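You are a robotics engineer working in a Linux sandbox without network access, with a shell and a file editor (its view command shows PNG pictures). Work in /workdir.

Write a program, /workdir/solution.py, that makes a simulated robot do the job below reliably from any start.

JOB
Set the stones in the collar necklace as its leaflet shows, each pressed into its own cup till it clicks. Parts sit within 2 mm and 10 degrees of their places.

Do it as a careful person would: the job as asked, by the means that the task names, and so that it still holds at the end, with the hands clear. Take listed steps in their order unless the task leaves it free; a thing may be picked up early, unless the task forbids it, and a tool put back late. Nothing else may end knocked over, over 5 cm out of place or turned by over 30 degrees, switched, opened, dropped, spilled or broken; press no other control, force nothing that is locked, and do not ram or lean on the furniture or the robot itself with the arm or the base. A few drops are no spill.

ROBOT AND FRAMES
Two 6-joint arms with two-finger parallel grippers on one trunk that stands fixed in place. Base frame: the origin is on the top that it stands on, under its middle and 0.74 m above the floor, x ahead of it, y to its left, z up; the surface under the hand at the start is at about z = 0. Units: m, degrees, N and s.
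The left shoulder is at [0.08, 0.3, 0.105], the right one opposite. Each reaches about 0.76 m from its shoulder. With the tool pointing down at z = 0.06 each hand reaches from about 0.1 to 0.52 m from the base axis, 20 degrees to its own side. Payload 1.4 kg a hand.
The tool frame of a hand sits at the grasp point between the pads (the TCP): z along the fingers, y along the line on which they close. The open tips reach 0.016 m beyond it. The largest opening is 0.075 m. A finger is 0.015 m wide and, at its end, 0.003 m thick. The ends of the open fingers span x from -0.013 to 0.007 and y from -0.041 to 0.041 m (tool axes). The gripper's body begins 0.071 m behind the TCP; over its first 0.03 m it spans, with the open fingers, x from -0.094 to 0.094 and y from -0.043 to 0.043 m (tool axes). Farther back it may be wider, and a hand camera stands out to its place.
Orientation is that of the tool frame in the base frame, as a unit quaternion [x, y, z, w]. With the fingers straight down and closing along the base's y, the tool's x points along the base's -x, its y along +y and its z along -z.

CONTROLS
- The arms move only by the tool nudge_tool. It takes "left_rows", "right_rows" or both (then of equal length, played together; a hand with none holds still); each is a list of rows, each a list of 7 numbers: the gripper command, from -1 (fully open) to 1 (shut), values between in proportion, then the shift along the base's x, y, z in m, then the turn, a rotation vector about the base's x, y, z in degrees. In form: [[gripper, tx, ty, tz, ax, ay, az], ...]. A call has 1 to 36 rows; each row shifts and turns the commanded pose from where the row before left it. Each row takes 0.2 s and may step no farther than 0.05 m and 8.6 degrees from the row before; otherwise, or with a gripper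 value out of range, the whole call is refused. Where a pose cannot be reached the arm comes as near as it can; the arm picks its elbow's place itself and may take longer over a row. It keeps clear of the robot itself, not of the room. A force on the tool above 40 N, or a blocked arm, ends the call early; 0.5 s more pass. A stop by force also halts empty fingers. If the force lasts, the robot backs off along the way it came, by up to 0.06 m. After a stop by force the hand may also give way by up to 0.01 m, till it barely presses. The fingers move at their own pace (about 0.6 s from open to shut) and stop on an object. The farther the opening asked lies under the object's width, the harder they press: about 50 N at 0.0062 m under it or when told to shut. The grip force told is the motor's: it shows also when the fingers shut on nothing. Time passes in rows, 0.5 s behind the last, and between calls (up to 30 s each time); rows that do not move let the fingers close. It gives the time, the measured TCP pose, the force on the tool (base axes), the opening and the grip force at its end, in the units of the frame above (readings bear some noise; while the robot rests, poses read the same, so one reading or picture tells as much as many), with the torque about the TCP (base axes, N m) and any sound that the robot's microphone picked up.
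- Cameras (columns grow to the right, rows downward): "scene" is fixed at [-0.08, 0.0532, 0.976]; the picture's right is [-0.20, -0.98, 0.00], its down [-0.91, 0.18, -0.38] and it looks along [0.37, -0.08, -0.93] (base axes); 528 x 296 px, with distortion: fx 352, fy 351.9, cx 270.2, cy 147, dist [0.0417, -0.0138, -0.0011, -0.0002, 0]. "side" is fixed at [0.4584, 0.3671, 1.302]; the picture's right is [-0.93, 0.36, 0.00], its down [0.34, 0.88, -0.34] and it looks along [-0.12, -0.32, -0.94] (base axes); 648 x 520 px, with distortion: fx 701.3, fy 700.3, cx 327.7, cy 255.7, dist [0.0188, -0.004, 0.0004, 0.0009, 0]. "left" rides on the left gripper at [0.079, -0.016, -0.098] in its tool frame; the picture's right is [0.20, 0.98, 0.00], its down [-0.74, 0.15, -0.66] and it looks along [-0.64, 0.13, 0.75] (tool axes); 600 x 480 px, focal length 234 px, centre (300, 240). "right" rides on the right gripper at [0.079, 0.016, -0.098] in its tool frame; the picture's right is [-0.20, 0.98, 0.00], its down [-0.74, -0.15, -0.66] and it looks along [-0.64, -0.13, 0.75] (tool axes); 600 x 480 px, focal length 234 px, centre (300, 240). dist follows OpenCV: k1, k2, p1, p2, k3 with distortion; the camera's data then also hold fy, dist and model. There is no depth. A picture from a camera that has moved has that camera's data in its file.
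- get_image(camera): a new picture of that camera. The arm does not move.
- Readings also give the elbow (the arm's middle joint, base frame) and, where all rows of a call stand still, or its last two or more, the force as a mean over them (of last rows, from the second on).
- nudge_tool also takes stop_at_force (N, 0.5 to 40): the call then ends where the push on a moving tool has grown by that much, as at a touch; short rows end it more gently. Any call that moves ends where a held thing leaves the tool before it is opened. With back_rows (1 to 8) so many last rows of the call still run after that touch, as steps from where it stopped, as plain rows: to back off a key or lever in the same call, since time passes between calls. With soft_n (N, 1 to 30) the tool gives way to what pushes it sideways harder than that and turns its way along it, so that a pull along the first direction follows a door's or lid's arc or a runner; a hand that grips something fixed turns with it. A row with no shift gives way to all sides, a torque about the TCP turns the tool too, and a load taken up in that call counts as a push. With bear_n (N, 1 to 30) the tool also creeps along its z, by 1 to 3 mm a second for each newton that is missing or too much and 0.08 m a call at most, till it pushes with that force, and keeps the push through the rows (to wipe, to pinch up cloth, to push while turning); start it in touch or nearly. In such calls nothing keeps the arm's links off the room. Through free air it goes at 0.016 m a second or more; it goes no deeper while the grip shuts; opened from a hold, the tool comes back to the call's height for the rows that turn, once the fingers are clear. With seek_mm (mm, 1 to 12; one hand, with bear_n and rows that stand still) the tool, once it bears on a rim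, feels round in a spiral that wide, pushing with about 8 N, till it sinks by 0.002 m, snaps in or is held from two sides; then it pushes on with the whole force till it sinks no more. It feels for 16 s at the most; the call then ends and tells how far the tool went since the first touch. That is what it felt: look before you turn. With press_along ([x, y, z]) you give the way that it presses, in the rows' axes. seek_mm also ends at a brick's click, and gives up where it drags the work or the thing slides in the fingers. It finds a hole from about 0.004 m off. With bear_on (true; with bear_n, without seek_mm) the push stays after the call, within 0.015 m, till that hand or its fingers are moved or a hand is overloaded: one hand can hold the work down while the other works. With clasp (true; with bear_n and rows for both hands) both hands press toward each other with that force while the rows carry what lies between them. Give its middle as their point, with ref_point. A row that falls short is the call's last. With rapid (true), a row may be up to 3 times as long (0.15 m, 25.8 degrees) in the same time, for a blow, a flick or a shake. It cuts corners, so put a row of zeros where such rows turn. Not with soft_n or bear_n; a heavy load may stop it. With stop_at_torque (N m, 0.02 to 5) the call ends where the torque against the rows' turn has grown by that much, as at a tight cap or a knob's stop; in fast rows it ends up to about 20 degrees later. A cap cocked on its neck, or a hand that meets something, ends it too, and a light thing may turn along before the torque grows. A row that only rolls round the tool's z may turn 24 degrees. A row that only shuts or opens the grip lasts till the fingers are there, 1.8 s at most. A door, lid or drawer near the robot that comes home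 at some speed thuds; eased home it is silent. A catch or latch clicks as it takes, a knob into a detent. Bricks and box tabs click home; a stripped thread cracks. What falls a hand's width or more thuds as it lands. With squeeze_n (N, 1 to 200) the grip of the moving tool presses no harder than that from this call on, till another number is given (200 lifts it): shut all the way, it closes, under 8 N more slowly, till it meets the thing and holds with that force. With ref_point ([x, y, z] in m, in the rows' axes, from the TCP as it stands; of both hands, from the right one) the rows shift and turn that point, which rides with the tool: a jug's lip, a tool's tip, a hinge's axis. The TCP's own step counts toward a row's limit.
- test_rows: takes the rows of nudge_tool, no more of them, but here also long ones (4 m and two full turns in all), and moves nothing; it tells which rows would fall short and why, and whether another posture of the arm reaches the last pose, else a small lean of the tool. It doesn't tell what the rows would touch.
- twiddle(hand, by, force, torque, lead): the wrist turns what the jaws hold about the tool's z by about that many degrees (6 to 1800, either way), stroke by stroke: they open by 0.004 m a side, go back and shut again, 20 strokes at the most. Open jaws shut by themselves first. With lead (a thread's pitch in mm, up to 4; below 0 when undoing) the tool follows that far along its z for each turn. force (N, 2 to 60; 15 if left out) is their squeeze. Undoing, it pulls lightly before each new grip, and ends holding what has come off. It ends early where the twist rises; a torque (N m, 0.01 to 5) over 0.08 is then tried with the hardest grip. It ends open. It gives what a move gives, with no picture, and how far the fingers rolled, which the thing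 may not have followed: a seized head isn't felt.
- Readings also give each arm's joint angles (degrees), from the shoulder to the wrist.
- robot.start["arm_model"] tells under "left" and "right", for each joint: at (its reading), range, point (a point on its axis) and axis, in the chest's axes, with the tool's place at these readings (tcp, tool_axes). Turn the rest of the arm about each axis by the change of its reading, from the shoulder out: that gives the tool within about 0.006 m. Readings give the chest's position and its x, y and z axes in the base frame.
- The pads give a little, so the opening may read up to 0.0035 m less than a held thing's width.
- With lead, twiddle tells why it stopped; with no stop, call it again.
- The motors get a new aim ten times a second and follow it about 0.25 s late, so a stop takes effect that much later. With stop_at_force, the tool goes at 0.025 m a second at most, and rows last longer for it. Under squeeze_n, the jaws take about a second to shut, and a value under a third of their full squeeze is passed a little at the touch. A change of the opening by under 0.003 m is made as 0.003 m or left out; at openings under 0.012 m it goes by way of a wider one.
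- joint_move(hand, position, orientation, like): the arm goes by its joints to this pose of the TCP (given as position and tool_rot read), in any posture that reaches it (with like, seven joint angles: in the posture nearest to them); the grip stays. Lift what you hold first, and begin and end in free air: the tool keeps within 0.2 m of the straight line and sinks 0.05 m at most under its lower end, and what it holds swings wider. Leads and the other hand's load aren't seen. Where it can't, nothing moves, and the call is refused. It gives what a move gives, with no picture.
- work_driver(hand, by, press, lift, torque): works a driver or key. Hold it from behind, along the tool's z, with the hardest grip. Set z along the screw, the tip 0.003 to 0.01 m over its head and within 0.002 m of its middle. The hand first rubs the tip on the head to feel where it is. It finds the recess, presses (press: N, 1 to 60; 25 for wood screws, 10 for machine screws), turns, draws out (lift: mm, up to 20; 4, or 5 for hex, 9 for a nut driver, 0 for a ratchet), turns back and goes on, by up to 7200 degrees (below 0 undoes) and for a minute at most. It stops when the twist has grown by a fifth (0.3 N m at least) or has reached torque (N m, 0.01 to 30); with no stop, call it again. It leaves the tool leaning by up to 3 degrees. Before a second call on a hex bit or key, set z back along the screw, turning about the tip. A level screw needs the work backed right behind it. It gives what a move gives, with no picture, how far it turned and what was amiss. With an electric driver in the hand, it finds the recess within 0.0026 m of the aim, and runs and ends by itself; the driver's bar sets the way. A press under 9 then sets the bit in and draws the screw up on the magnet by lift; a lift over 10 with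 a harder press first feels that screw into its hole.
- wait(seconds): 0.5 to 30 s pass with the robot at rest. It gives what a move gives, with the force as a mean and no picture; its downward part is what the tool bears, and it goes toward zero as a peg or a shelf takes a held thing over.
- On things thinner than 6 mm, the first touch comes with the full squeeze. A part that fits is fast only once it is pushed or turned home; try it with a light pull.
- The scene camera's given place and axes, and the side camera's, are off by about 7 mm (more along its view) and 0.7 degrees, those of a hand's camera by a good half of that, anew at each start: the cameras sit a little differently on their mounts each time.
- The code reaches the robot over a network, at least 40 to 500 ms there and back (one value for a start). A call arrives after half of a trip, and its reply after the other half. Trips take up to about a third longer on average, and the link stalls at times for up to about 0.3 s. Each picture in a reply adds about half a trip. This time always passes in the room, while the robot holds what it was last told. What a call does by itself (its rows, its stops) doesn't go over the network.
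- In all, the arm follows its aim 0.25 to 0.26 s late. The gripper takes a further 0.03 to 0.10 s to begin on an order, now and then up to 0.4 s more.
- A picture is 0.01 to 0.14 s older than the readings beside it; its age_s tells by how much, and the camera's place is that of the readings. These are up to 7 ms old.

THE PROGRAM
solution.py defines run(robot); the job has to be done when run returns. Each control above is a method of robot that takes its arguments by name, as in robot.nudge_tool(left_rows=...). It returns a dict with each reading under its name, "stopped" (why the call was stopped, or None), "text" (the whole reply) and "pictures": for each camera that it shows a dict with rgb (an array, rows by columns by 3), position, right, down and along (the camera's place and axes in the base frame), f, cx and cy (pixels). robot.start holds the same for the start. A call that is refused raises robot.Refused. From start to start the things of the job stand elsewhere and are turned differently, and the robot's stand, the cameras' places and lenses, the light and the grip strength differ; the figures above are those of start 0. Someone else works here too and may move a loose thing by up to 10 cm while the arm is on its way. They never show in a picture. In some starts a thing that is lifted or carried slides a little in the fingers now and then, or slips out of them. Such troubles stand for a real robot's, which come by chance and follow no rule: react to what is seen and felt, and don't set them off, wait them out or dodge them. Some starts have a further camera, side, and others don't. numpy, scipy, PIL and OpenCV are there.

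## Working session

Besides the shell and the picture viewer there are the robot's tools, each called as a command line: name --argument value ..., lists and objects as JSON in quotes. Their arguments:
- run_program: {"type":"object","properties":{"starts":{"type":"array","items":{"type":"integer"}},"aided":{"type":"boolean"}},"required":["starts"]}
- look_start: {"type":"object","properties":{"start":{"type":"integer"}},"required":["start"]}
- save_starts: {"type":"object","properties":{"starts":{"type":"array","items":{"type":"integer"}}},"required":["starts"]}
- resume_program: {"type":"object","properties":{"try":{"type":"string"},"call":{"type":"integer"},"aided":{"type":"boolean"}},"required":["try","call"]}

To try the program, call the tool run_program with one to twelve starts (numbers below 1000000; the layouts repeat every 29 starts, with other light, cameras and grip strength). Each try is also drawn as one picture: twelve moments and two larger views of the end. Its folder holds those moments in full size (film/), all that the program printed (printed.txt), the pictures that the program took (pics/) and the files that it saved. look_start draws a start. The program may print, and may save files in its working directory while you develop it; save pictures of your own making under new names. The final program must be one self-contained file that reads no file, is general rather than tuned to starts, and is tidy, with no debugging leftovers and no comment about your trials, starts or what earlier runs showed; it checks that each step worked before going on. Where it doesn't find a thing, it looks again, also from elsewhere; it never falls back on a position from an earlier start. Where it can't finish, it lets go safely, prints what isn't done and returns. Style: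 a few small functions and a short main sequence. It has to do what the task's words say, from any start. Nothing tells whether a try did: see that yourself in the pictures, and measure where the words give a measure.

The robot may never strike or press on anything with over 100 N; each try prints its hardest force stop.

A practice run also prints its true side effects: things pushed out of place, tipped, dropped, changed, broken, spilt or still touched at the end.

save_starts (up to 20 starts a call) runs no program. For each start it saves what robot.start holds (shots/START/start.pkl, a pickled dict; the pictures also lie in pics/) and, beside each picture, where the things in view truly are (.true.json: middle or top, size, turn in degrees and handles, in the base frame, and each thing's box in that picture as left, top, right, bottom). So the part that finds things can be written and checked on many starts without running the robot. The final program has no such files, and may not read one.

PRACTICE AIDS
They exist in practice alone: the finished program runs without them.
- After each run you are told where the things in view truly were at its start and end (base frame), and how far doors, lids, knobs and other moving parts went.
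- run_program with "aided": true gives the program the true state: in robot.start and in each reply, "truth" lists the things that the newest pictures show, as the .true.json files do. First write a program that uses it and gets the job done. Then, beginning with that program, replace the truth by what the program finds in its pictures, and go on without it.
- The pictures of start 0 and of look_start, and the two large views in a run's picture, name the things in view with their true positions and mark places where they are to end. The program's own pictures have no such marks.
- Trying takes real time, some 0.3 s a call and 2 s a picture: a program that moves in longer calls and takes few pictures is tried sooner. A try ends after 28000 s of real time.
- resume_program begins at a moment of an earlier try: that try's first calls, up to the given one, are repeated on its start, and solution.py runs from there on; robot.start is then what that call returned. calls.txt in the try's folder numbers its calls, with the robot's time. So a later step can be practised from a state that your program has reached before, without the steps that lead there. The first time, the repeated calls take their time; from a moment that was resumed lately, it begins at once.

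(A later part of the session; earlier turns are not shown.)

```bash
cd /workdir; cat > tl.py <<'E'
import json, cv2, numpy as np, pickle
def truth(s):
    T={}
    for c in ['scene','side','left','right']:
        try:
            for t in json.load(open(f'/workdir/shots/{s}/pics/000_{c}.true.json'))['things']:
                T[(t['name'],tuple(t.get('centre',[])))]=t
        except FileNotFoundError: pass
    return list(T.values())
def start(s): return pickle.load(open(f'/workdir/shots/{s}/start.pkl','rb'))
E
python3 - <<'E'
from tl import *
import collections
for s in range(32):
    T=truth(s)
    print(s, len([t for t in T if 'stone' in t['name']]), [ (t['name'][:-6],t['centre'],t.get('tilt')) for t in T if 'stone' in t['name'] and t.get('tilt')!=0])
    for t in T:
        if t['name'] in('black project board','collar necklace') or ('stone' not in t['name'] and 'cone' not in t['name'] and 'shirt' not in t['name'] and 'basket' not in t['name']): print('      ',{k:v for k,v in t.items() if k!='box'})
P=np.array([t['centre'] for s in range(29) for t in truth(s) if 'stone' in t['name']])
print(P.min(0),P.max(0))
im=np.full((900,1500,3),255,np.uint8)
col=dict(teal=(160,160,0),red=(0,0,220),white=(150,150,150),purple=(160,0,120),green=(0,160,0),blue=(220,0,0),pink=(200,130,255))
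for s in range(29):
    for t in truth(s):
        if 'stone' in t['name']:
            x,y,z=t['centre']; cv2.circle(im,(int(750-y*1500),int(880-x*1500)),5,col[t['name'].split()[0]],-1 if t['tilt']==0 else 1)
for x in np.arange(0,0.6,0.1): cv2.line(im,(0,int(880-x*1500)),(1500,int(880-x*1500)),(220,220,220))
for y in np.arange(-0.5,0.6,0.1): cv2.line(im,(int(750-y*1500),0),(int(750-y*1500),900),(220,220,220))
cv2.imwrite('tmp/a.png',im)
E
```

```text
0 13 [('teal round', [0.514, 0.127, 0.008], 90)]
1 13 [('red round', [0.127, 0.097, 0.008], 90)]
2 13 [('red round', [0.312, 0.285, 0.008], 90), ('pink drop', [0.195, -0.064, 0.007], 90)]
3 13 [('red round', [0.323, 0.329, 0.008], 136), ('blue oval', [0.162, 0.232, 0.014], 35)]
4 13 [('red round', [0.472, -0.288, 0.008], 135), ('green square', [0.275, -0.359, 0.007], 180), ('pink drop', [0.157, -0.14, 0.007], 90)]
       {'name': 'black project board', 'centre': [0.31, -0.07, 0.01], 'size': [0.52, 0.28, 0.019], 'yaw': -90.0, 'tilt': 0, 'foot_top_z': [0.0, 0.019]}
5 13 [('teal round', [0.521, -0.181, 0.008], 90)]
6 13 [('teal round', [0.463, 0.233, 0.008], 90)]
7 13 []
8 13 [('red round', [0.314, 0.26, 0.008], 90)]
9 13 [('teal round', [0.522, 0.122, 0.008], 180)]
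       {'name': 'black project board', 'centre': [0.36, -0.07, 0.01], 'size': [0.52, 0.28, 0.019], 'yaw': -90.0, 'tilt': 0, 'foot_top_z': [0.0, 0.019]}
       {'name': 'collar necklace', 'centre': [0.365, -0.07, 0.013], 'size': [0.192, 0.241, 0.008], 'yaw': -90.0, 'tilt': 0, 'foot_top_z': [0.009, 0.017]}
10 13 [('blue oval', [0.214, 0.206, 0.015], 42)]
       {'name': 'black project board', 'centre': [0.36, 0.03, 0.01], 'size': [0.52, 0.28, 0.019], 'yaw': -90.0, 'tilt': 0, 'foot_top_z': [0.0, 0.019]}
11 13 [('blue oval', [0.192, 0.104, 0.008], 180), ('pink drop', [0.189, -0.162, 0.008], 180)]
12 13 []
       {'name': 'black project board', 'centre': [0.36, 0.03, 0.01], 'size': [0.52, 0.28, 0.019], 'yaw': -90.0, 'tilt': 0, 'foot_top_z': [0.0, 0.019]}
13 13 [('teal round', [0.526, 0.109, 0.008], 180)]
14 13 [('red round', [0.31, 0.283, 0.008], 90), ('red round', [0.523, -0.189, 0.008], 180), ('purple square', [0.508, 0.165, 0.013], 43), ('pink drop', [0.306, -0.288, 0.014], 33)]
15 13 [('teal round', [0.512, 0.152, 0.008], 90), ('teal round', [0.524, -0.154, 0.008], 135), ('white round', [0.208, -0.058, 0.008], 90)]
       {'name': 'black project board', 'centre': [0.36, 0.03, 0.01], 'size': [0.52, 0.28, 0.019], 'yaw': -90.0, 'tilt': 0, 'foot_top_z': [0.0, 0.019]}
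16 13 [('blue oval', [0.161, 0.291, 0.013], 33)]
17 13 [('red round', [0.362, 0.224, 0.008], 90), ('purple square', [0.184, 0.114, 0.009], 90), ('pink drop', [0.36, -0.34, 0.013], 30)]
       {'name': 'black project board', 'centre': [0.36, -0.07, 0.01], 'size': [0.52, 0.28, 0.019], 'yaw': -90.0, 'tilt': 0, 'foot_top_z': [0.0, 0.019]}
       {'name': 'collar necklace', 'centre': [0.365, -0.07, 0.013], 'size': [0.192, 0.241, 0.008], 'yaw': -90.0, 'tilt': 0, 'foot_top_z': [0.009, 0.017]}
18 13 [('teal round', [0.461, -0.113, 0.008], 90), ('red round', [0.308, 0.335, 0.008], 90)]
19 13 [('red round', [0.498, 0.253, 0.008], 90), ('white round', [0.207, -0.242, 0.008], 90)]
20 13 [('red round', [0.471, -0.067, 0.008], 180)]
21 13 [('white round', [0.471, -0.192, 0.008], 90)]
22 13 [('teal round', [0.523, -0.159, 0.008], 180), ('red round', [0.517, 0.33, 0.008], 90)]
       {'name': 'black project board', 'centre': [0.36, 0.03, 0.01], 'size': [0.52, 0.28, 0.019], 'yaw': -90.0, 'tilt': 0, 'foot_top_z': [0.0, 0.019]}
23 13 [('red round', [0.473, 0.229, 0.008], 90), ('blue oval', [0.19, 0.188, 0.008], 180), ('pink drop', [0.305, -0.344, 0.007], 90)]
       {'name': 'black project board', 'centre': [0.36, -0.07, 0.01], 'size': [0.52, 0.28, 0.019], 'yaw': -90.0, 'tilt': 0, 'foot_top_z': [0.0, 0.019]}
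       {'name': 'collar necklace', 'centre': [0.365, -0.07, 0.013], 'size': [0.192, 0.241, 0.008], 'yaw': -90.0, 'tilt': 0, 'foot_top_z': [0.009, 0.017]}
24 13 []
25 13 [('teal round', [0.513, 0.188, 0.008], 90)]
26 13 [('white round', [0.458, -0.177, 0.008], 90), ('green square', [0.156, -0.134, 0.009], 90), ('green square', [0.466, 0.254, 0.009], 90)]
27 13 [('red round', [0.469, -0.14, 0.008], 135), ('pink drop', [0.162, -0.035, 0.013], 34)]
28 13 [('white round', [0.125, -0.316, 0.008], 90), ('blue oval', [0.185, 0.177, 0.009], 145)]
       {'name': 'collar leaflet', 'centre': [0.58, -0.194, 0.133], 'size': [0.42, 0.193, 0.265], 'yaw': -89.0, 'tilt': 0, 'foot_top_z': [0.0, 0.265]}
       {'name': 'black project board', 'centre': [0.31, -0.12, 0.01], 'size': [0.52, 0.28, 0.019], 'yaw': -90.0, 'tilt': 0, 'foot_top_z': [0.0, 0.019]}
       {'name': 'collar necklace', 'centre': [0.315, -0.12, 0.013], 'size': [0.192, 0.241, 0.008], 'yaw': -90.0, 'tilt': 0, 'foot_top_z': [0.009, 0.017]}
29 13 [('teal round', [0.514, 0.127, 0.008], 90)]
30 13 [('red round', [0.127, 0.097, 0.008], 90)]
31 13 [('red round', [0.312, 0.285, 0.008], 90), ('pink drop', [0.195, -0.064, 0.007], 90)]
[ 0.112 -0.409  0.007] [0.526 0.365 0.018]
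```

View /workdir/tmp/a.png

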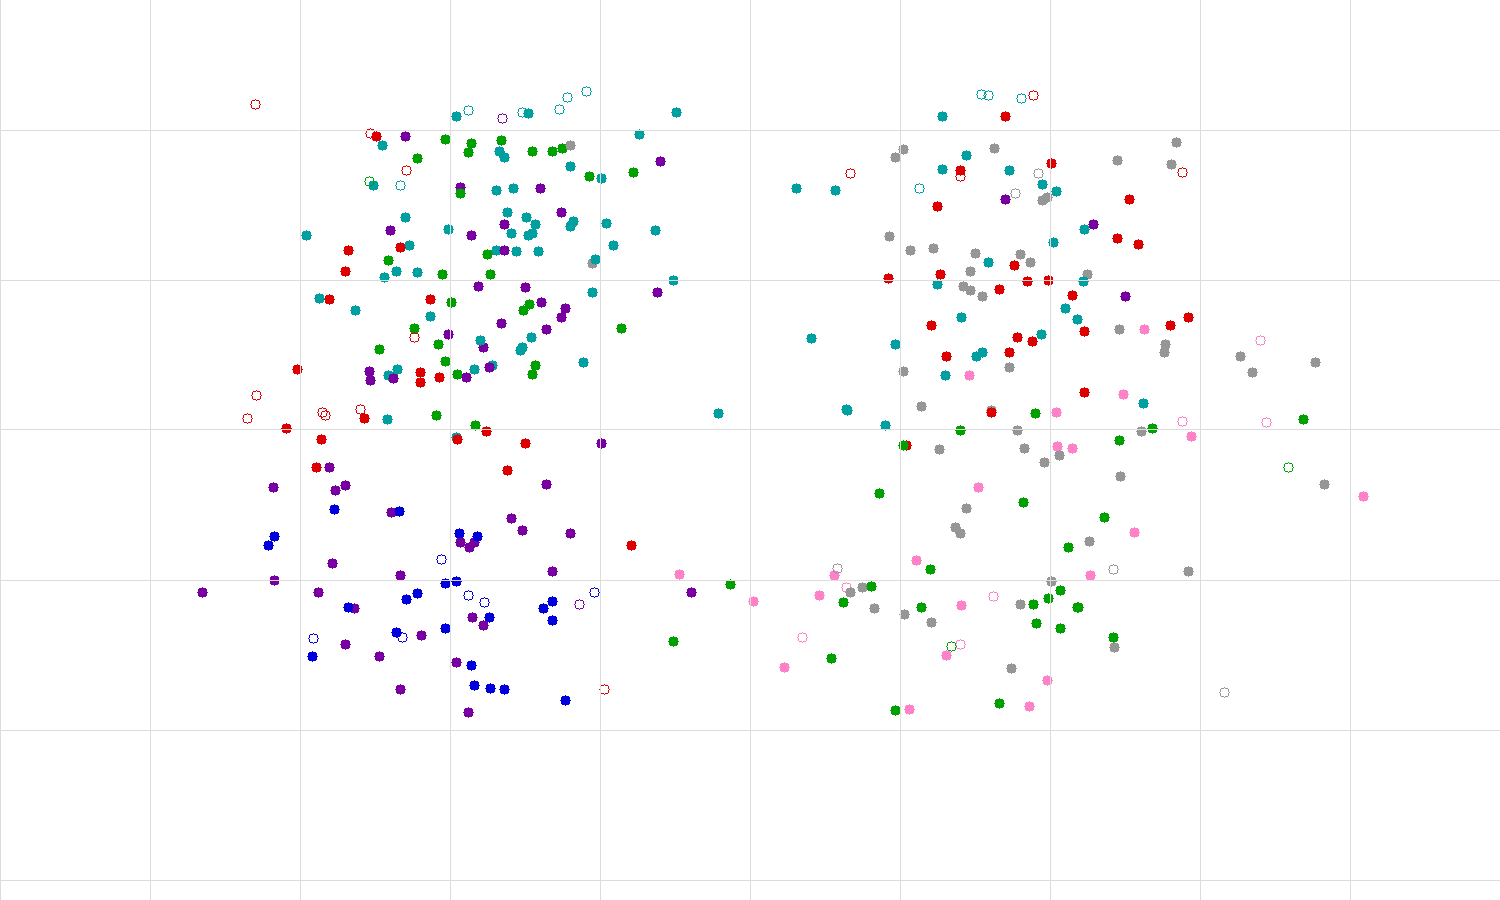

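```bash
cd /workdir; cat > solution.py <<'E'
import numpy as np, pickle, os, sys, time
from scipy.spatial.transform import Rotation as Ro

def pose(r,h): return np.array(r[h+'_position']), Ro.from_quat(r[h+'_tool_rot'])
DOWN=Ro.from_quat([0,1,0,0])
def run(robot):
    print(os.getcwd(), os.listdir('.'), sys.path, [a for a in dir(robot) if not a.startswith('_')])
    log=[robot.start]; st={'r':robot.start}
    def go(h,p,R,g=-1,**kw):
        p0,R0=pose(st['r'],h)
        d=np.array(p)-p0; w=(R*R0.inv()).as_rotvec(degrees=True)
        n=int(max(1,np.ceil(np.linalg.norm(d)/0.03),np.ceil(np.linalg.norm(w)/8)))
        t=time.time()
        r=robot.nudge_tool(**{h+'_rows':[[g,*(d/n),*(w/n)]]*n},**kw); st['r']=r; log.append(r)
        p1,R1=pose(r,h)
        print('go',np.round(p,4),'err',np.round((p1-p)*1000,1),np.round((R1*R.inv()).as_rotvec(degrees=True),1),r['stopped'],list(r['pictures']),r['time_s'],round(time.time()-t,2),r[h+'_joint angles'],r[h+'_wrist_force'])
        return r
    def still(h,g=-1):
        r=robot.nudge_tool(**{h+'_rows':[[g,0,0,0,0,0,0]]}); st['r']=r; log.append(r)
        print('still',r[h+'_position'],r[h+'_tool_rot'],r[h+'_grip_width'])
    r=go('left',[0.36,0.2,0.12],DOWN); print(r['text'])
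    still('left'); still('left')
    go('left',[0.40,0.03,0.12],DOWN)
    go('left',[0.40,0.03,0.07],DOWN)
    go('left',[0.40,0.03,0.05],DOWN)
    go('left',[0.40,0.03,0.05],DOWN)
    go('left',[0.36,0.03,0.05],DOWN)
    go('left',[0.36,0.03,0.05],DOWN,g=0.5)
    go('left',[0.36,0.03,0.05],DOWN,g=1)
    for c in ('scene','side'):
        t=time.time(); r=robot.get_image(camera=c); log.append(r); print(time.time()-t, r.keys(), r['text'])
    go('left',[0.36,0.03,0.14],DOWN)
    go('left',[0.42,0.05,0.16],Ro.from_euler('y',-35,degrees=True)*DOWN)
    go('left',[0.42,0.05,0.22],Ro.from_euler('y',-50,degrees=True)*DOWN)
    go('left',[0.40,0.12,0.12],DOWN)
    go('left',[0.46,0.12,0.06],DOWN)
    r=robot.get_image(camera='right'); log.append(r)
    r=robot.get_image(camera='scene'); log.append(r)
    print(robot.test_rows(left_rows=[[-1,0.3,0,0,0,0,0]]))
    pickle.dump(log,open('log.pkl','wb'))
E
```

```text
(no output)
```

run_program --starts '[0]' --aided true

```text
start 0: the program ran to its end; ended at 27 s after 20 calls; force stops 0; side effects: none; picture: runs/004_start0/film.png
truly, at the start (base frame, m): teal round stone middle [0.514, 0.127, 0.008], turned 116.0 degrees; teal round stone middle [0.34, 0.184, 0.018], turned 158.0 degrees; teal round stone middle [0.412, -0.159, 0.018], turned 24.0 degrees; red round stone middle [0.496, 0.249, 0.008], turned 73.0 degrees; red round stone middle [0.509, -0.17, 0.008], turned -71.0 degrees; white round stone middle [0.177, -0.103, 0.008], turned 74.0 degrees; white round stone middle [0.411, 0.105, 0.018], turned 113.0 degrees; purple square stone middle [0.462, 0.193, 0.017], turned 77.0 degrees; purple square stone middle [0.222, 0.187, 0.017], turned 44.0 degrees; green square stone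 middle [0.168, -0.207, 0.007], turned 168.0 degrees; green square stone middle [0.469, 0.107, 0.017], turned -6.0 degrees; blue oval stone middle [0.247, 0.277, 0.008], turned -116.0 degrees; pink drop stone middle [0.186, -0.002, 0.008], turned 118.0 degrees; teal t-shirt middle [0.356, -0.562, 0.036], its own corners (two of the hem, then the upper outer ends) [[0.36, -0.641, 0.005], [0.352, -0.569, 0.005], [0.454, -0.513, 0.005], [0.279, -0.617, 0.005]], the middle of its top edge [0.379, -0.478, 0.009], 20% lying open; white basket middle [0.365, -0.565, 0.043], turned 0.0 degrees; short brown ring cone middle [0.675, 0.295, 0.028], turned -90.0 degrees
truly, at the end (base frame, m): teal round stone middle [0.514, 0.127, 0.008], turned 116.0 degrees; teal round stone middle [0.34, 0.184, 0.018], turned 158.0 degrees; teal round stone middle [0.412, -0.159, 0.018], turned 24.0 degrees; red round stone middle [0.496, 0.249, 0.008], turned 73.0 degrees; red round stone middle [0.509, -0.17, 0.008], turned -71.0 degrees; white round stone middle [0.177, -0.103, 0.008], turned 74.0 degrees; white round stone middle [0.411, 0.105, 0.018], turned 113.0 degrees; purple square stone middle [0.462, 0.193, 0.017], turned 77.0 degrees; purple square stone middle [0.222, 0.187, 0.017], turned 44.0 degrees; green square stone middle [0.168, -0.207, 0.007], turned 168.0 degrees; green square stone middle [0.469, 0.107, 0.017], turned -6.0 degrees; blue oval stone middle [0.247, 0.277, 0.008], turned -116.0 degrees; pink drop stone middle [0.186, -0.002, 0.008], turned 118.0 degrees; black project board middle [0.36, -0.02, 0.01], turned -90.0 degrees; collar necklace middle [0.365, -0.02, 0.013], turned -90.0 degrees; collar leaflet middle [0.63, -0.02, 0.133], turned -90.0 degrees
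(1 is at the shoulder); short by 0.289 m and 0.0 degrees; no clear posture reaches the last pose from here)', 'truth': [{'name': 'teal round stone', 'centre': [0.514, 0.127, 0.008], 'size': [0.016, 0.016, 0.015], 'yaw': 116.0, 'tilt': 90, 'foot_top_z': [-0.004, 0.019]}, {'name': 'teal round stone', 'centre': [0.34, 0.184, 0.018], 'size': [0.016, 0.016, 0.015], 'yaw': 158.0, 'tilt': 0, 'foot_top_z': [0.01, 0.025]}, {'name': 'teal round stone', 'centre': [0.412, -0.159, 0.018], 'size': [0.016, 0.016, 0.015], 'yaw': 24.0, 'tilt': 0, 'foot_top_z': [0.01, 0.025]}, {'name': 'red round stone', 'centre': [0.496, 0.249, 0.008], 'size': [0.016, 0.016, 0.015], 'yaw': 73.0, 'tilt': 0, 'foot_top_z': [0.0, 0.015]}, {'name': 'red round stone', 'centre': [0.509, -0.17, 0.008], 'size': [0.016, 0.016, 0.015], 'yaw': -71.0, 'tilt': 0, 'foot_top_z': [0.0, 0.015]}, {'name': 'white round stone', 'centre': [0.177, -0.103, 0.008], 'size': [0.016, 0.016, 0.015], 'yaw': 74.0, 'tilt': 0, 'foot_top_z': [0.0, 0.015]}, {'name': 'white round stone', 'centre': [0.411, 0.105, 0.018], 'size': [0.016, 0.016, 0.015], 'yaw': 113.0, 'tilt': 0, 'foot_top_z': [0.01, 0.025]}, {'name': 'purple square stone', 'centre': [0.462, 0.193, 0.017], 'size': [0.024, 0.024, 0.014], 'yaw': 77.0, 'tilt': 0, 'foot_top_z': [0.01, 0.025]}, {'name': 'purple square stone', 'centre': [0.222, 0.187, 0.017], 'size': [0.024, 0.024, 0.014], 'yaw': 44.0, 'tilt': 0, 'foot_top_z': [0.01, 0.025]}, {'name': 'green square stone', 'centre': [0.168, -0.207, 0.007], 'size': [0.024, 0.024, 0.014], 'yaw': 168.0, 'tilt': 0, 'foot_top_z': [0.0, 0.015]}, {'name': 'green square stone', 'centre': [0.469, 0.107, 0.017], 'size': [0.024, 0.024, 0.014], 'yaw': -6.0, 'tilt': 0, 'foot_top_z': [0.01, 0.025]}, {'name': 'blue oval stone', 'centre': [0.247, 0.277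, 0.008], 'size': [0.022, 0.03, 0.015], 'yaw': -116.0, 'tilt': 0, 'foot_top_z': [0.0, 0.015]}, {'name': 'pink drop stone', 'centre': [0.186, -0.002, 0.008], 'size': [0.019, 0.028, 0.015], 'yaw': 118.0, 'tilt': 0, 'foot_top_z': [0.0, 0.015]}, {'name': 'black project board', 'centre': [0.36, -0.02, 0.01], 'size': [0.52, 0.28, 0.019], 'yaw': -90.0, 'tilt': 0, 'foot_top_z': [0.0, 0.019]}, {'name': 'collar necklace', 'centre': [0.365, -0.02, 0.013], 'size': [0.192, 0.241, 0.008], 'yaw': -90.0, 'tilt': 0, 'foot_top_z': [0.009, 0.017]}, {'name': 'collar leaflet', 'centre': [0.63, -0.02, 0.133], 'size': [0.42, 0.193, 0.265], 'yaw': -90.0, 'tilt': 0, 'foot_top_z': [0.0, 0.265]}], 'pictures': {}}
```

```bash
cd /workdir; ls runs/004_start0 runs/004_start0/*/; cut -c1-330 runs/004_start0/printed.txt; cat runs/004_start0/calls.txt | cut -c1-200
```

```text
runs/004_start0:
calls.txt
film
film.png
log.pkl
pics
printed.txt
solution.py

runs/004_start0/film/:
00_0s.png
01_6s.png
02_6s.png
03_11s.png
04_11s.png
05_15s.png
06_15s.png
07_21s.png
08_21s.png
09_26s.png
10_26s.png
11_27s.png

runs/004_start0/pics/:
000_left.json
000_left.png
000_right.json
000_right.png
000_scene.json
000_scene.png
000_side.json
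000_side.png
013_scene.json
013_scene.png
014_side.json
014_side.png
021_right.json
021_right.png
022_scene.json
022_scene.png
go [0.36 0.2  0.12] err [ 0.4  0.4 -1.2] [-0.2  0.8 -0.2] None [] 1.6 1.01 [15.9, 19.8, 0.0, 82.8, 78.1, 89.6, 15.8] [7.6, -0.9, 2.5]
time_s: 1.6
left_position: [0.3604, 0.2004, 0.1188]
left_tool_rot: [0.002, 1.0, -0.002, -0.007]
left_wrist_force: [7.6, -0.9, 2.5]
left_wrist_torque: [0.0, 0.03, -0.07]
left_grip_width: 0.075
left_gripper_force: 0.0
left_joint angles: [15.9, 19.8, 0.0, 82.8, 78.1, 89.6, 15.8]
left_elbow: [0.165, 0.2701, 0.353]
right_position: [0.3972, -0.2957, 0.1243]
right_tool_rot: [0.001, 1.0, 0.004, -0.008]
right_wrist_force: [-0.7, 0.6, 0.2]
right_wrist_torque: [0.01, 0.0, 0.0]
right_grip_width: 0.075
right_gripper_force: 0.0
right_joint angles: [0.4, 25.5, 0.0, 73.7, 81.8, 89.6, 0.6]
right_elbow: [0.1931, -0.299, 0.3432]
left joints allow a turn about the tool's z of: [140.0, -100.0]
chest position: [-0.0001, 0.0002, 0.1051]
chest axes: [[1.0, 0.0, 0.0], [0.0, 1.0, 0.0], [0.0, 0.0, 1.0]]
still [0.3602, 0.2, 0.1187] [0.002, 1.0, -0.002, -0.008] 0.075
still [0.3601, 0.2, 0.1187] [0.002, 1.0, -0.002, -0.008] 0.075
go [0.4  0.03 0.12] err [-11.2  39.2   2.2] [-0.7 -1.   0.2] None [] 5.8 1.15 [31.7, 39.2, 0.0, 52.2, 87.3, 90.0, 31.9] [-9.1, 5.7, -4.5]
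go [0.4  0.03 0.07] err [-0.7  3.5  0.2] [0.5 0.3 0.1] None [] 7.2 1.02 [34.9, 48.9, 0.0, 47.6, 84.1, 90.2, 35.0] [-7.9, 6.4, -3.6]
go [0.4  0.03 0.05] err [ 4.1 -4.4  4. ] [-0.3 -0.8 -0.1] None [] 8.4 0.74 [35.4, 49.3, 0.0, 50.4, 79.4, 90.3, 35.3] [1.9, -0.3, 2.9]
go [0.4  0.03 0.05] err [-1.2  0.8 -8.3] [0.7 0.7 0.1] None [] 9.8 0.81 [35.2, 49.2, 0.0, 53.6, 78.2, 90.2, 35.2] [9.0, -6.1, 2.7]
go [0.36 0.03 0.05] err [ 1.3  1.4 -2. ] [ 0.2  0.  -0.2] None [] 11.1 0.81 [37.9, 39.2, 0.0, 69.5, 71.5, 90.2, 37.8] [8.0, -4.9, 0.1]
go [0.36 0.03 0.05] err [-1.5  0.8 -2.2] [0.3 0.2 0.1] None [] 12.7 1.07 [38.2, 39.0, 0.0, 69.8, 71.6, 90.2, 38.3] [2.3, 0.1, -1.6]
go [0.36 0.03 0.05] err [-1.2  0.2 -0.8] [0.1 0.3 0.2] None [] 14.4 0.97 [38.1, 39.0, 0.0, 69.5, 71.8, 89.9, 38.3] [-1.9, 2.2, -2.5]
0.568122386932373 dict_keys(['stopped', 'text', 'taken', 'truth', 'pictures']) taken
0.8228983879089355 dict_keys(['stopped', 'text', 'taken', 'truth', 'pictures']) taken
go [0.36 0.03 0.14] err [ -1.7   0.  -17.7] [-0.6 -0.3  0. ] None [] 17.4 1.21 [38.2, 39.1, 0.0, 52.5, 87.7, 89.8, 38.1] [-6.4, 6.2, -4.3]
go [0.42 0.05 0.16] err [ 1.3 -2.8  0.3] [-0.3  0.6  0. ] None [] 19.3 1.15 [39.7, 20.0, 0.0, 75.9, 56.3, 111.0, 34.6] [5.2, -4.6, 3.7]
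go [0.42 0.05 0.22] err [-0.4  0.   1. ] [ 0.  -0.3 -0.4] None [] 20.6 0.89 [43.9, 9.7, 0.0, 82.3, 46.9, 122.0, 31.2] [4.5, -4.6, 4.3]
go [0.4  0.12 0.12] err [-2.2 -0.9  5.2] [ 0.5 -1.3  0. ] None [] 23.0 1.54 [25.7, 34.5, 0.0, 59.2, 85.2, 90.9, 25.7] [-4.3, 2.0, -2.4]
go [0.46 0.12 0.06] err [1.1 0.8 0. ] [-0.3  0.1  0.1] None [] 24.7 1.04 [21.8, 52.6, 0.0, 43.3, 84.1, 89.7, 22.0] [-12.3, 3.5, -2.9]
{'stopped': None, 'text': 'left hand would fall short: row 1 (row 1: joint 4 at its end (1 is at the shoulder); short by 0.289 m and 0.0 degrees; no clear posture reaches the last pose from here)', 'left hand would fall short': 'row 1 (row 1: joint 4 at its end (1 is at the shoulder); short by 0.289 m and 0.0 degrees; no clear p
1 1.6 s nudge_tool
2 2.7 s nudge_tool
3 3.8 s nudge_tool
4 5.8 s nudge_tool
5 7.2 s nudge_tool
6 8.4 s nudge_tool
7 9.8 s nudge_tool
8 11.1 s nudge_tool
9 12.7 s nudge_tool
10 14.4 s nudge_tool
11 14.8 s get_image
12 15.4 s get_image
13 17.4 s nudge_tool
14 19.3 s nudge_tool
15 20.6 s nudge_tool
16 23.0 s nudge_tool
17 24.7 s nudge_tool
18 25.1 s get_image
19 25.7 s get_image
20 26.3 s test_rows
```

View /workdir/runs/004_start0/film.png

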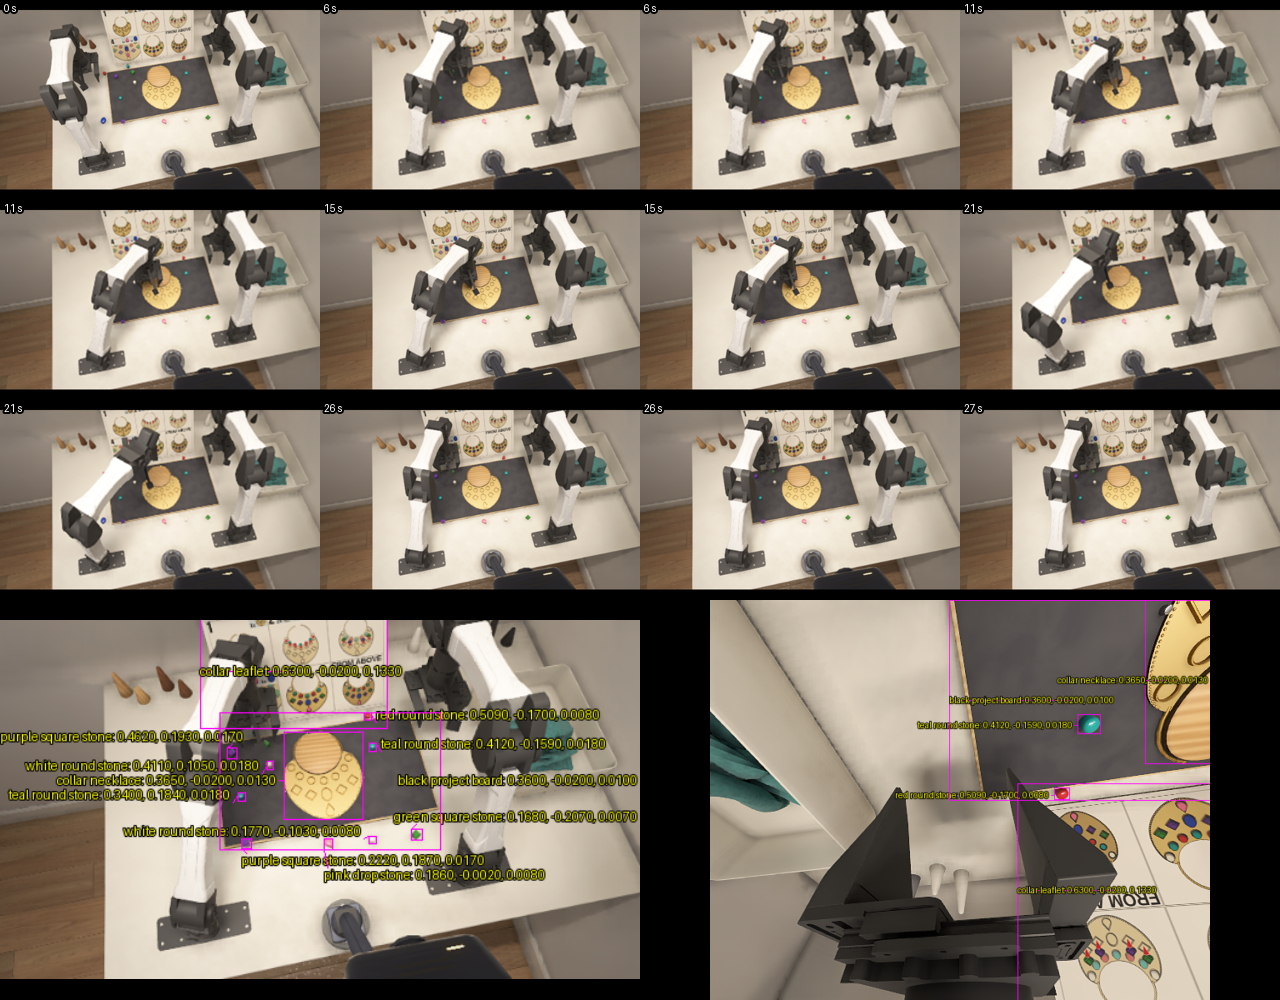

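```bash
cd /workdir; cat > dev.py <<'E'
import numpy as np, pickle, time
from scipy.spatial.transform import Rotation as Ro
DOWN=Ro.from_quat([0,1,0,0])
def ori(yaw=0,tilt=0,lean=0):
    "yaw about base z; tilt>0: fingers point forward (about closing axis)"
    return Ro.from_euler('z',yaw,degrees=True)*Ro.from_euler('y',-tilt,degrees=True)*Ro.from_euler('x',lean,degrees=True)*DOWN
def pose(r,h): return np.array(r[h+'_position']), Ro.from_quat(r[h+'_tool_rot'])
class A:
    def __init__(s,robot,h,log):
        s.robot=robot; s.h=h; s.r=robot.start; s.log=log; s.p,s.R=pose(s.r,h); s.g=1-2*s.r[h+'_grip_width']/0.075; s.g=float(np.clip(s.g,-1,1))
    def rows(s,rows,**kw):
        r=s.robot.nudge_tool(**{s.h+'_rows':rows},**kw); s.r=r; s.log.append(dict(kind='move',h=s.h,r=r,rows=rows,kw=kw)); return r
    def go(s,p=None,R=None,w=None,step=0.03,tail=0,quiet=False,**kw):
        p=s.p if p is None else np.array(p,float); R=s.R if R is None else R
        if w is not None: s.g=float(np.clip(1-2*w/0.075,-1,1))
        d=p-s.p; a=(R*s.R.inv()).as_rotvec(degrees=True)
        n=int(max(1,np.ceil(np.linalg.norm(d)/step),np.ceil(np.linalg.norm(a)/8)))
        r=s.rows([[s.g,*(d/n),*(a/n)]]*n+[[s.g,0,0,0,0,0,0]]*tail,**kw)
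        s.p,s.R=p,R; s.log[-1]['cmd']=(p,R.as_quat())
        p1,R1=pose(r,s.h)
        if not quiet: print('go',np.round(p,4),'err',np.round((p1-p)*1000,1),np.round((R1*R.inv()).as_rotvec(degrees=True),1),r['stopped'],r[s.h+'_joint angles'],r[s.h+'_wrist_force'],r[s.h+'_grip_width'],r.get('sound',''))
        return r
    def pic(s,cam=None):
        cam=cam or s.h
        r=s.robot.get_image(camera=cam); s.log.append(dict(kind='pic',h=s.h,cam=cam,pic=r['pictures'][cam],r=s.r,truth=r.get('truth'))); return r['pictures'][cam]
def save(log): pickle.dump(log,open('log.pkl','wb'))
E
cat > solution.py <<'E'
import sys; sys.path.insert(0,'/workdir')
from dev import *
def run(robot):
    log=[]; L=A(robot,'left',log); R=A(robot,'right',log)
    L.go([0.36,0.1,0.10],ori()); 
    L.go([0.38,-0.02,0.08],ori(-30)); L.pic()
    L.go([0.38,-0.02,0.05],ori(0)); L.pic()
    L.go([0.34,-0.02,0.045],ori(0),w=0.025,tail=3); L.pic()
    L.go(w=0.016,tail=3); L.pic()
    L.go(w=0.0,tail=3); L.pic()
    L.go([0.36,-0.02,0.09],ori(0,-10),w=0.075); L.pic()
    L.go([0.44,0.0,0.17],ori(0,35)); L.pic()
    L.go([0.47,0.06,0.17],ori(0,20)); L.pic()
    L.go([0.47,-0.06,0.17],ori(0,25)); L.pic()
    L.go([0.42,0.12,0.10],ori(0,0))
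    L.go([0.50,0.125,0.05],ori(0,0),w=0.03); L.pic()
    L.go([0.47,0.125,0.05],ori(0,0),w=0.03); L.pic()
    L.go([0.42,0.105,0.05],ori(0,0),w=0.03); L.pic()
    L.go([0.26,0.27,0.08],ori(0,0))
    L.go([0.26,0.277,0.035],ori(0,0),w=0.05); L.pic()
    L.go([0.23,0.19,0.045],ori(0,0),w=0.05); L.pic()
    L.go([0.21,0.0,0.045],ori(0,0),w=0.05); L.pic()
    R.go([0.3,-0.2,0.05],ori(90,30)); R.pic()
    R.go([0.25,-0.13,0.05],ori(90,60)); R.pic()
    save(log)
E
```

```text
(no output)
```

run_program --starts '[0]' --aided true

```text
start 0: the program ran to its end; ended at 50 s after 37 calls; force stops 0; side effects: none; picture: runs/005_start0/film.png
truly, at the start (base frame, m): teal round stone middle [0.514, 0.127, 0.008], turned 116.0 degrees; teal round stone middle [0.34, 0.184, 0.018], turned 158.0 degrees; teal round stone middle [0.412, -0.159, 0.018], turned 24.0 degrees; red round stone middle [0.496, 0.249, 0.008], turned 73.0 degrees; red round stone middle [0.509, -0.17, 0.008], turned -71.0 degrees; white round stone middle [0.177, -0.103, 0.008], turned 74.0 degrees; white round stone middle [0.411, 0.105, 0.018], turned 113.0 degrees; purple square stone middle [0.462, 0.193, 0.017], turned 77.0 degrees; purple square stone middle [0.222, 0.187, 0.017], turned 44.0 degrees; green square stone middle [0.168, -0.207, 0.007], turned 168.0 degrees; green square stone middle [0.469, 0.107, 0.017], turned -6.0 degrees; blue oval stone middle [0.247, 0.277, 0.008], turned -116.0 degrees; pink drop stone middle [0.186, -0.002, 0.008], turned 118.0 degrees; teal t-shirt middle [0.356, -0.562, 0.036], its own corners (two of the hem, then the upper outer ends) [[0.36, -0.641, 0.005], [0.352, -0.569, 0.005], [0.454, -0.513, 0.005], [0.279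, -0.617, 0.005]], the middle of its top edge [0.379, -0.478, 0.009], 20% lying open; white basket middle [0.365, -0.565, 0.043], turned 0.0 degrees; short brown ring cone middle [0.675, 0.295, 0.028], turned -90.0 degrees
truly, at the end (base frame, m): teal round stone middle [0.514, 0.127, 0.008], turned 116.0 degrees; teal round stone middle [0.34, 0.184, 0.018], turned 159.0 degrees; teal round stone middle [0.412, -0.159, 0.018], turned 24.0 degrees; red round stone middle [0.496, 0.249, 0.008], turned 73.0 degrees; red round stone middle [0.509, -0.17, 0.008], turned -71.0 degrees; white round stone middle [0.177, -0.103, 0.008], turned 74.0 degrees; white round stone middle [0.411, 0.105, 0.018], turned 113.0 degrees; purple square stone middle [0.418, 0.193, 0.017], turned 8.0 degrees; purple square stone middle [0.225, 0.142, 0.017], turned 113.0 degrees; green square stone middle [0.168, -0.207, 0.007], turned 168.0 degrees; green square stone middle [0.469, 0.107, 0.017], turned -6.0 degrees; blue oval stone middle [0.245, 0.265, 0.008], turned -115.0 degrees; pink drop stone middle [0.186, -0.002, 0.008], turned 118.0 degrees; collar necklace middle [0.365, -0.02, 0.013], turned -90.0 degrees; black project board middle [0.36, -0.02, 0.01], turned -90.0 degrees; collar leaflet middle [0.63, -0.02, 0.133], turned -90.0 degrees
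None [41.2, 50.0, 0.0, 41.8, 87.5, 89.8, 18.0] [-0.4, 0.8, -0.4] 0.075 
go [ 0.38 -0.02  0.05] err [-6.8 23.5 -0.3] [0.1 0.3 5.2] None [39.3, 46.2, 0.0, 57.1, 77.0, 89.9, 44.5] [8.1, -8.7, 2.1] 0.075 
go [ 0.34  -0.02   0.045] err [-5.2 27.3 -2. ] [0.2 0.3 6. ] None [42.1, 37.6, 0.0, 73.4, 69.5, 89.9, 48.0] [7.4, -6.1, 0.5] 0.0254 
go [ 0.34  -0.02   0.045] err [-5.8 27.9 -2.3] [0.3 0.5 6. ] None [42.1, 37.6, 0.0, 73.4, 69.6, 89.9, 48.0] [-0.3, -0.9, -0.8] 0.0164 
go [ 0.34  -0.02   0.045] err [-5.1 27.4 -2.2] [0.2 0.2 5.8] None [42.1, 37.5, 0.0, 73.5, 69.3, 89.9, 48.0] [1.4, -0.2, -1.6] 0.0 
go [ 0.36 -0.02  0.09] err [-11.3  26.3  -7.6] [ 0.5 -3.3  5.9] None [39.4, 46.0, 0.0, 51.5, 87.5, 85.6, 45.1] [-10.6, 8.3, -3.0] 0.0749 
go [0.44 0.   0.17] err [-11.3  25.4 -13.7] [-3.5 -1.9  4.8] None [41.6, 22.1, 0.0, 74.7, 53.7, 113.5, 41.4] [1.6, -1.8, 2.0] 0.0749 
go [0.47 0.06 0.17] err [-14.6  26.8  -8.3] [-2.6 -3.6  5.5] None [29.3, 30.5, 0.0, 57.7, 70.8, 101.0, 33.2] [-10.4, 5.2, -6.1] 0.0749 
go [ 0.47 -0.06  0.17] err [-12.7  46.8  -7.2] [-3.8 -2.5  4.8] None [40.3, 52.0, 0.0, 20.3, 85.3, 106.4, 42.7] [-3.6, 4.6, -2.6] 0.0749 
go [0.42 0.12 0.1 ] err [-11.1  45.5 -14.8] [-0.1 -2.3  6.3] None [18.6, 30.0, 0.0, 75.3, 72.5, 90.7, 24.8] [7.7, -2.8, 2.1] 0.0749 
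go [0.5   0.125 0.05 ] err [-13.2  46.7  -7.6] [-0.3 -2.9  6.1] None [14.9, 50.2, 0.0, 51.3, 75.7, 90.5, 21.0] [-13.2, 2.8, -2.9] 0.0304 
go [0.47  0.125 0.05 ] err [ -9.8  50.8 -13.6] [-0.1 -1.9  6.1] None [15.3, 43.1, 0.0, 65.2, 69.9, 90.5, 21.3] [10.3, -2.3, 1.3] 0.0304 
go [0.42  0.105 0.05 ] err [-10.1  48.7 -14.3] [-0.2 -1.9  5.8] None [20.0, 32.8, 0.0, 82.3, 63.0, 90.5, 25.9] [9.7, -2.7, 1.1] 0.0304 
go [0.26 0.27 0.08] err [ -8.   46.4 -11.2] [-0.2 -2.5  6.1] None [-5.4, -8.8, 0.0, 125.1, 61.1, 89.6, 0.7] [6.1, 0.2, 1.8] 0.0304 
go [0.26  0.277 0.035] err [-9.3 46.7 -5.3] [-0.2 -3.   6.2] None [-7.3, -6.5, 0.0, 132.5, 51.0, 89.6, -1.0] [1.9, -1.9, 2.9] 0.0504 
go [0.23  0.19  0.045] err [-10.2  45.1  -9.8] [-1.  -2.4  6. ] None [16.2, -12.2, 0.0, 135.9, 53.7, 89.7, 22.2] [3.9, 0.1, 0.7] 0.0504 
go [0.21  0.    0.045] err [-12.4  48.1 -10.3] [-1.  -2.1  6. ] None [54.4, 9.3, 0.0, 115.2, 53.6, 91.2, 60.3] [-3.0, 6.0, -2.0] 0.0504 
go [ 0.3  -0.2   0.05] err [ 0.7 -2.2 -0.4] [-0.5  0.5 -0.5] None [12.7, -4.5, 0.0, 126.4, 51.2, 61.3, -74.9] [3.8, -0.6, 1.5] 0.075 
go [ 0.25 -0.13  0.05] err [ 2.1 -2.4 -1.3] [-0.7 -0.3 -0.1] None [13.9, -16.3, 0.0, 148.1, 25.9, 33.5, -64.1] [3.2, -0.6, -1.8] 0.075
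```

```bash
cd /workdir; cat > mont.py <<'E'
import sys, cv2, numpy as np, glob
def mont(ims,cols,out,scale=1,labels=None):
    ims=[cv2.resize(i,None,fx=scale,fy=scale,interpolation=cv2.INTER_CUBIC if scale>1 else cv2.INTER_AREA) if scale!=1 else i.copy() for i in ims]
    h=max(i.shape[0] for i in ims); w=max(i.shape[1] for i in ims)
    o=np.zeros((h*((len(ims)+cols-1)//cols),w*cols,3),np.uint8)
    for k,i in enumerate(ims):
        if labels: cv2.putText(i,str(labels[k]),(3,14),0,0.5,(0,0,255),1,cv2.LINE_AA)
        o[h*(k//cols):h*(k//cols)+i.shape[0],w*(k%cols):w*(k%cols)+i.shape[1]]=i
    cv2.imwrite(out,o)
if __name__=='__main__':
    fs=sys.argv[3:]
    mont([cv2.imread(f) for f in fs],int(sys.argv[1]),'/workdir/tmp/a.png',float(sys.argv[2]),[f.split('/')[-1][:-4] for f in fs])
E
ls runs/005_start0/pics/*.png | wc -l; python3 mont.py 3 1 $(ls runs/005_start0/pics/*.png | grep -v 000_ | head -9); cp tmp/a.png tmp/b.png;  python3 mont.py 3 1 $(ls runs/005_start0/pics/*.png | grep -v 000_ | tail -8)
```

```text
21
```

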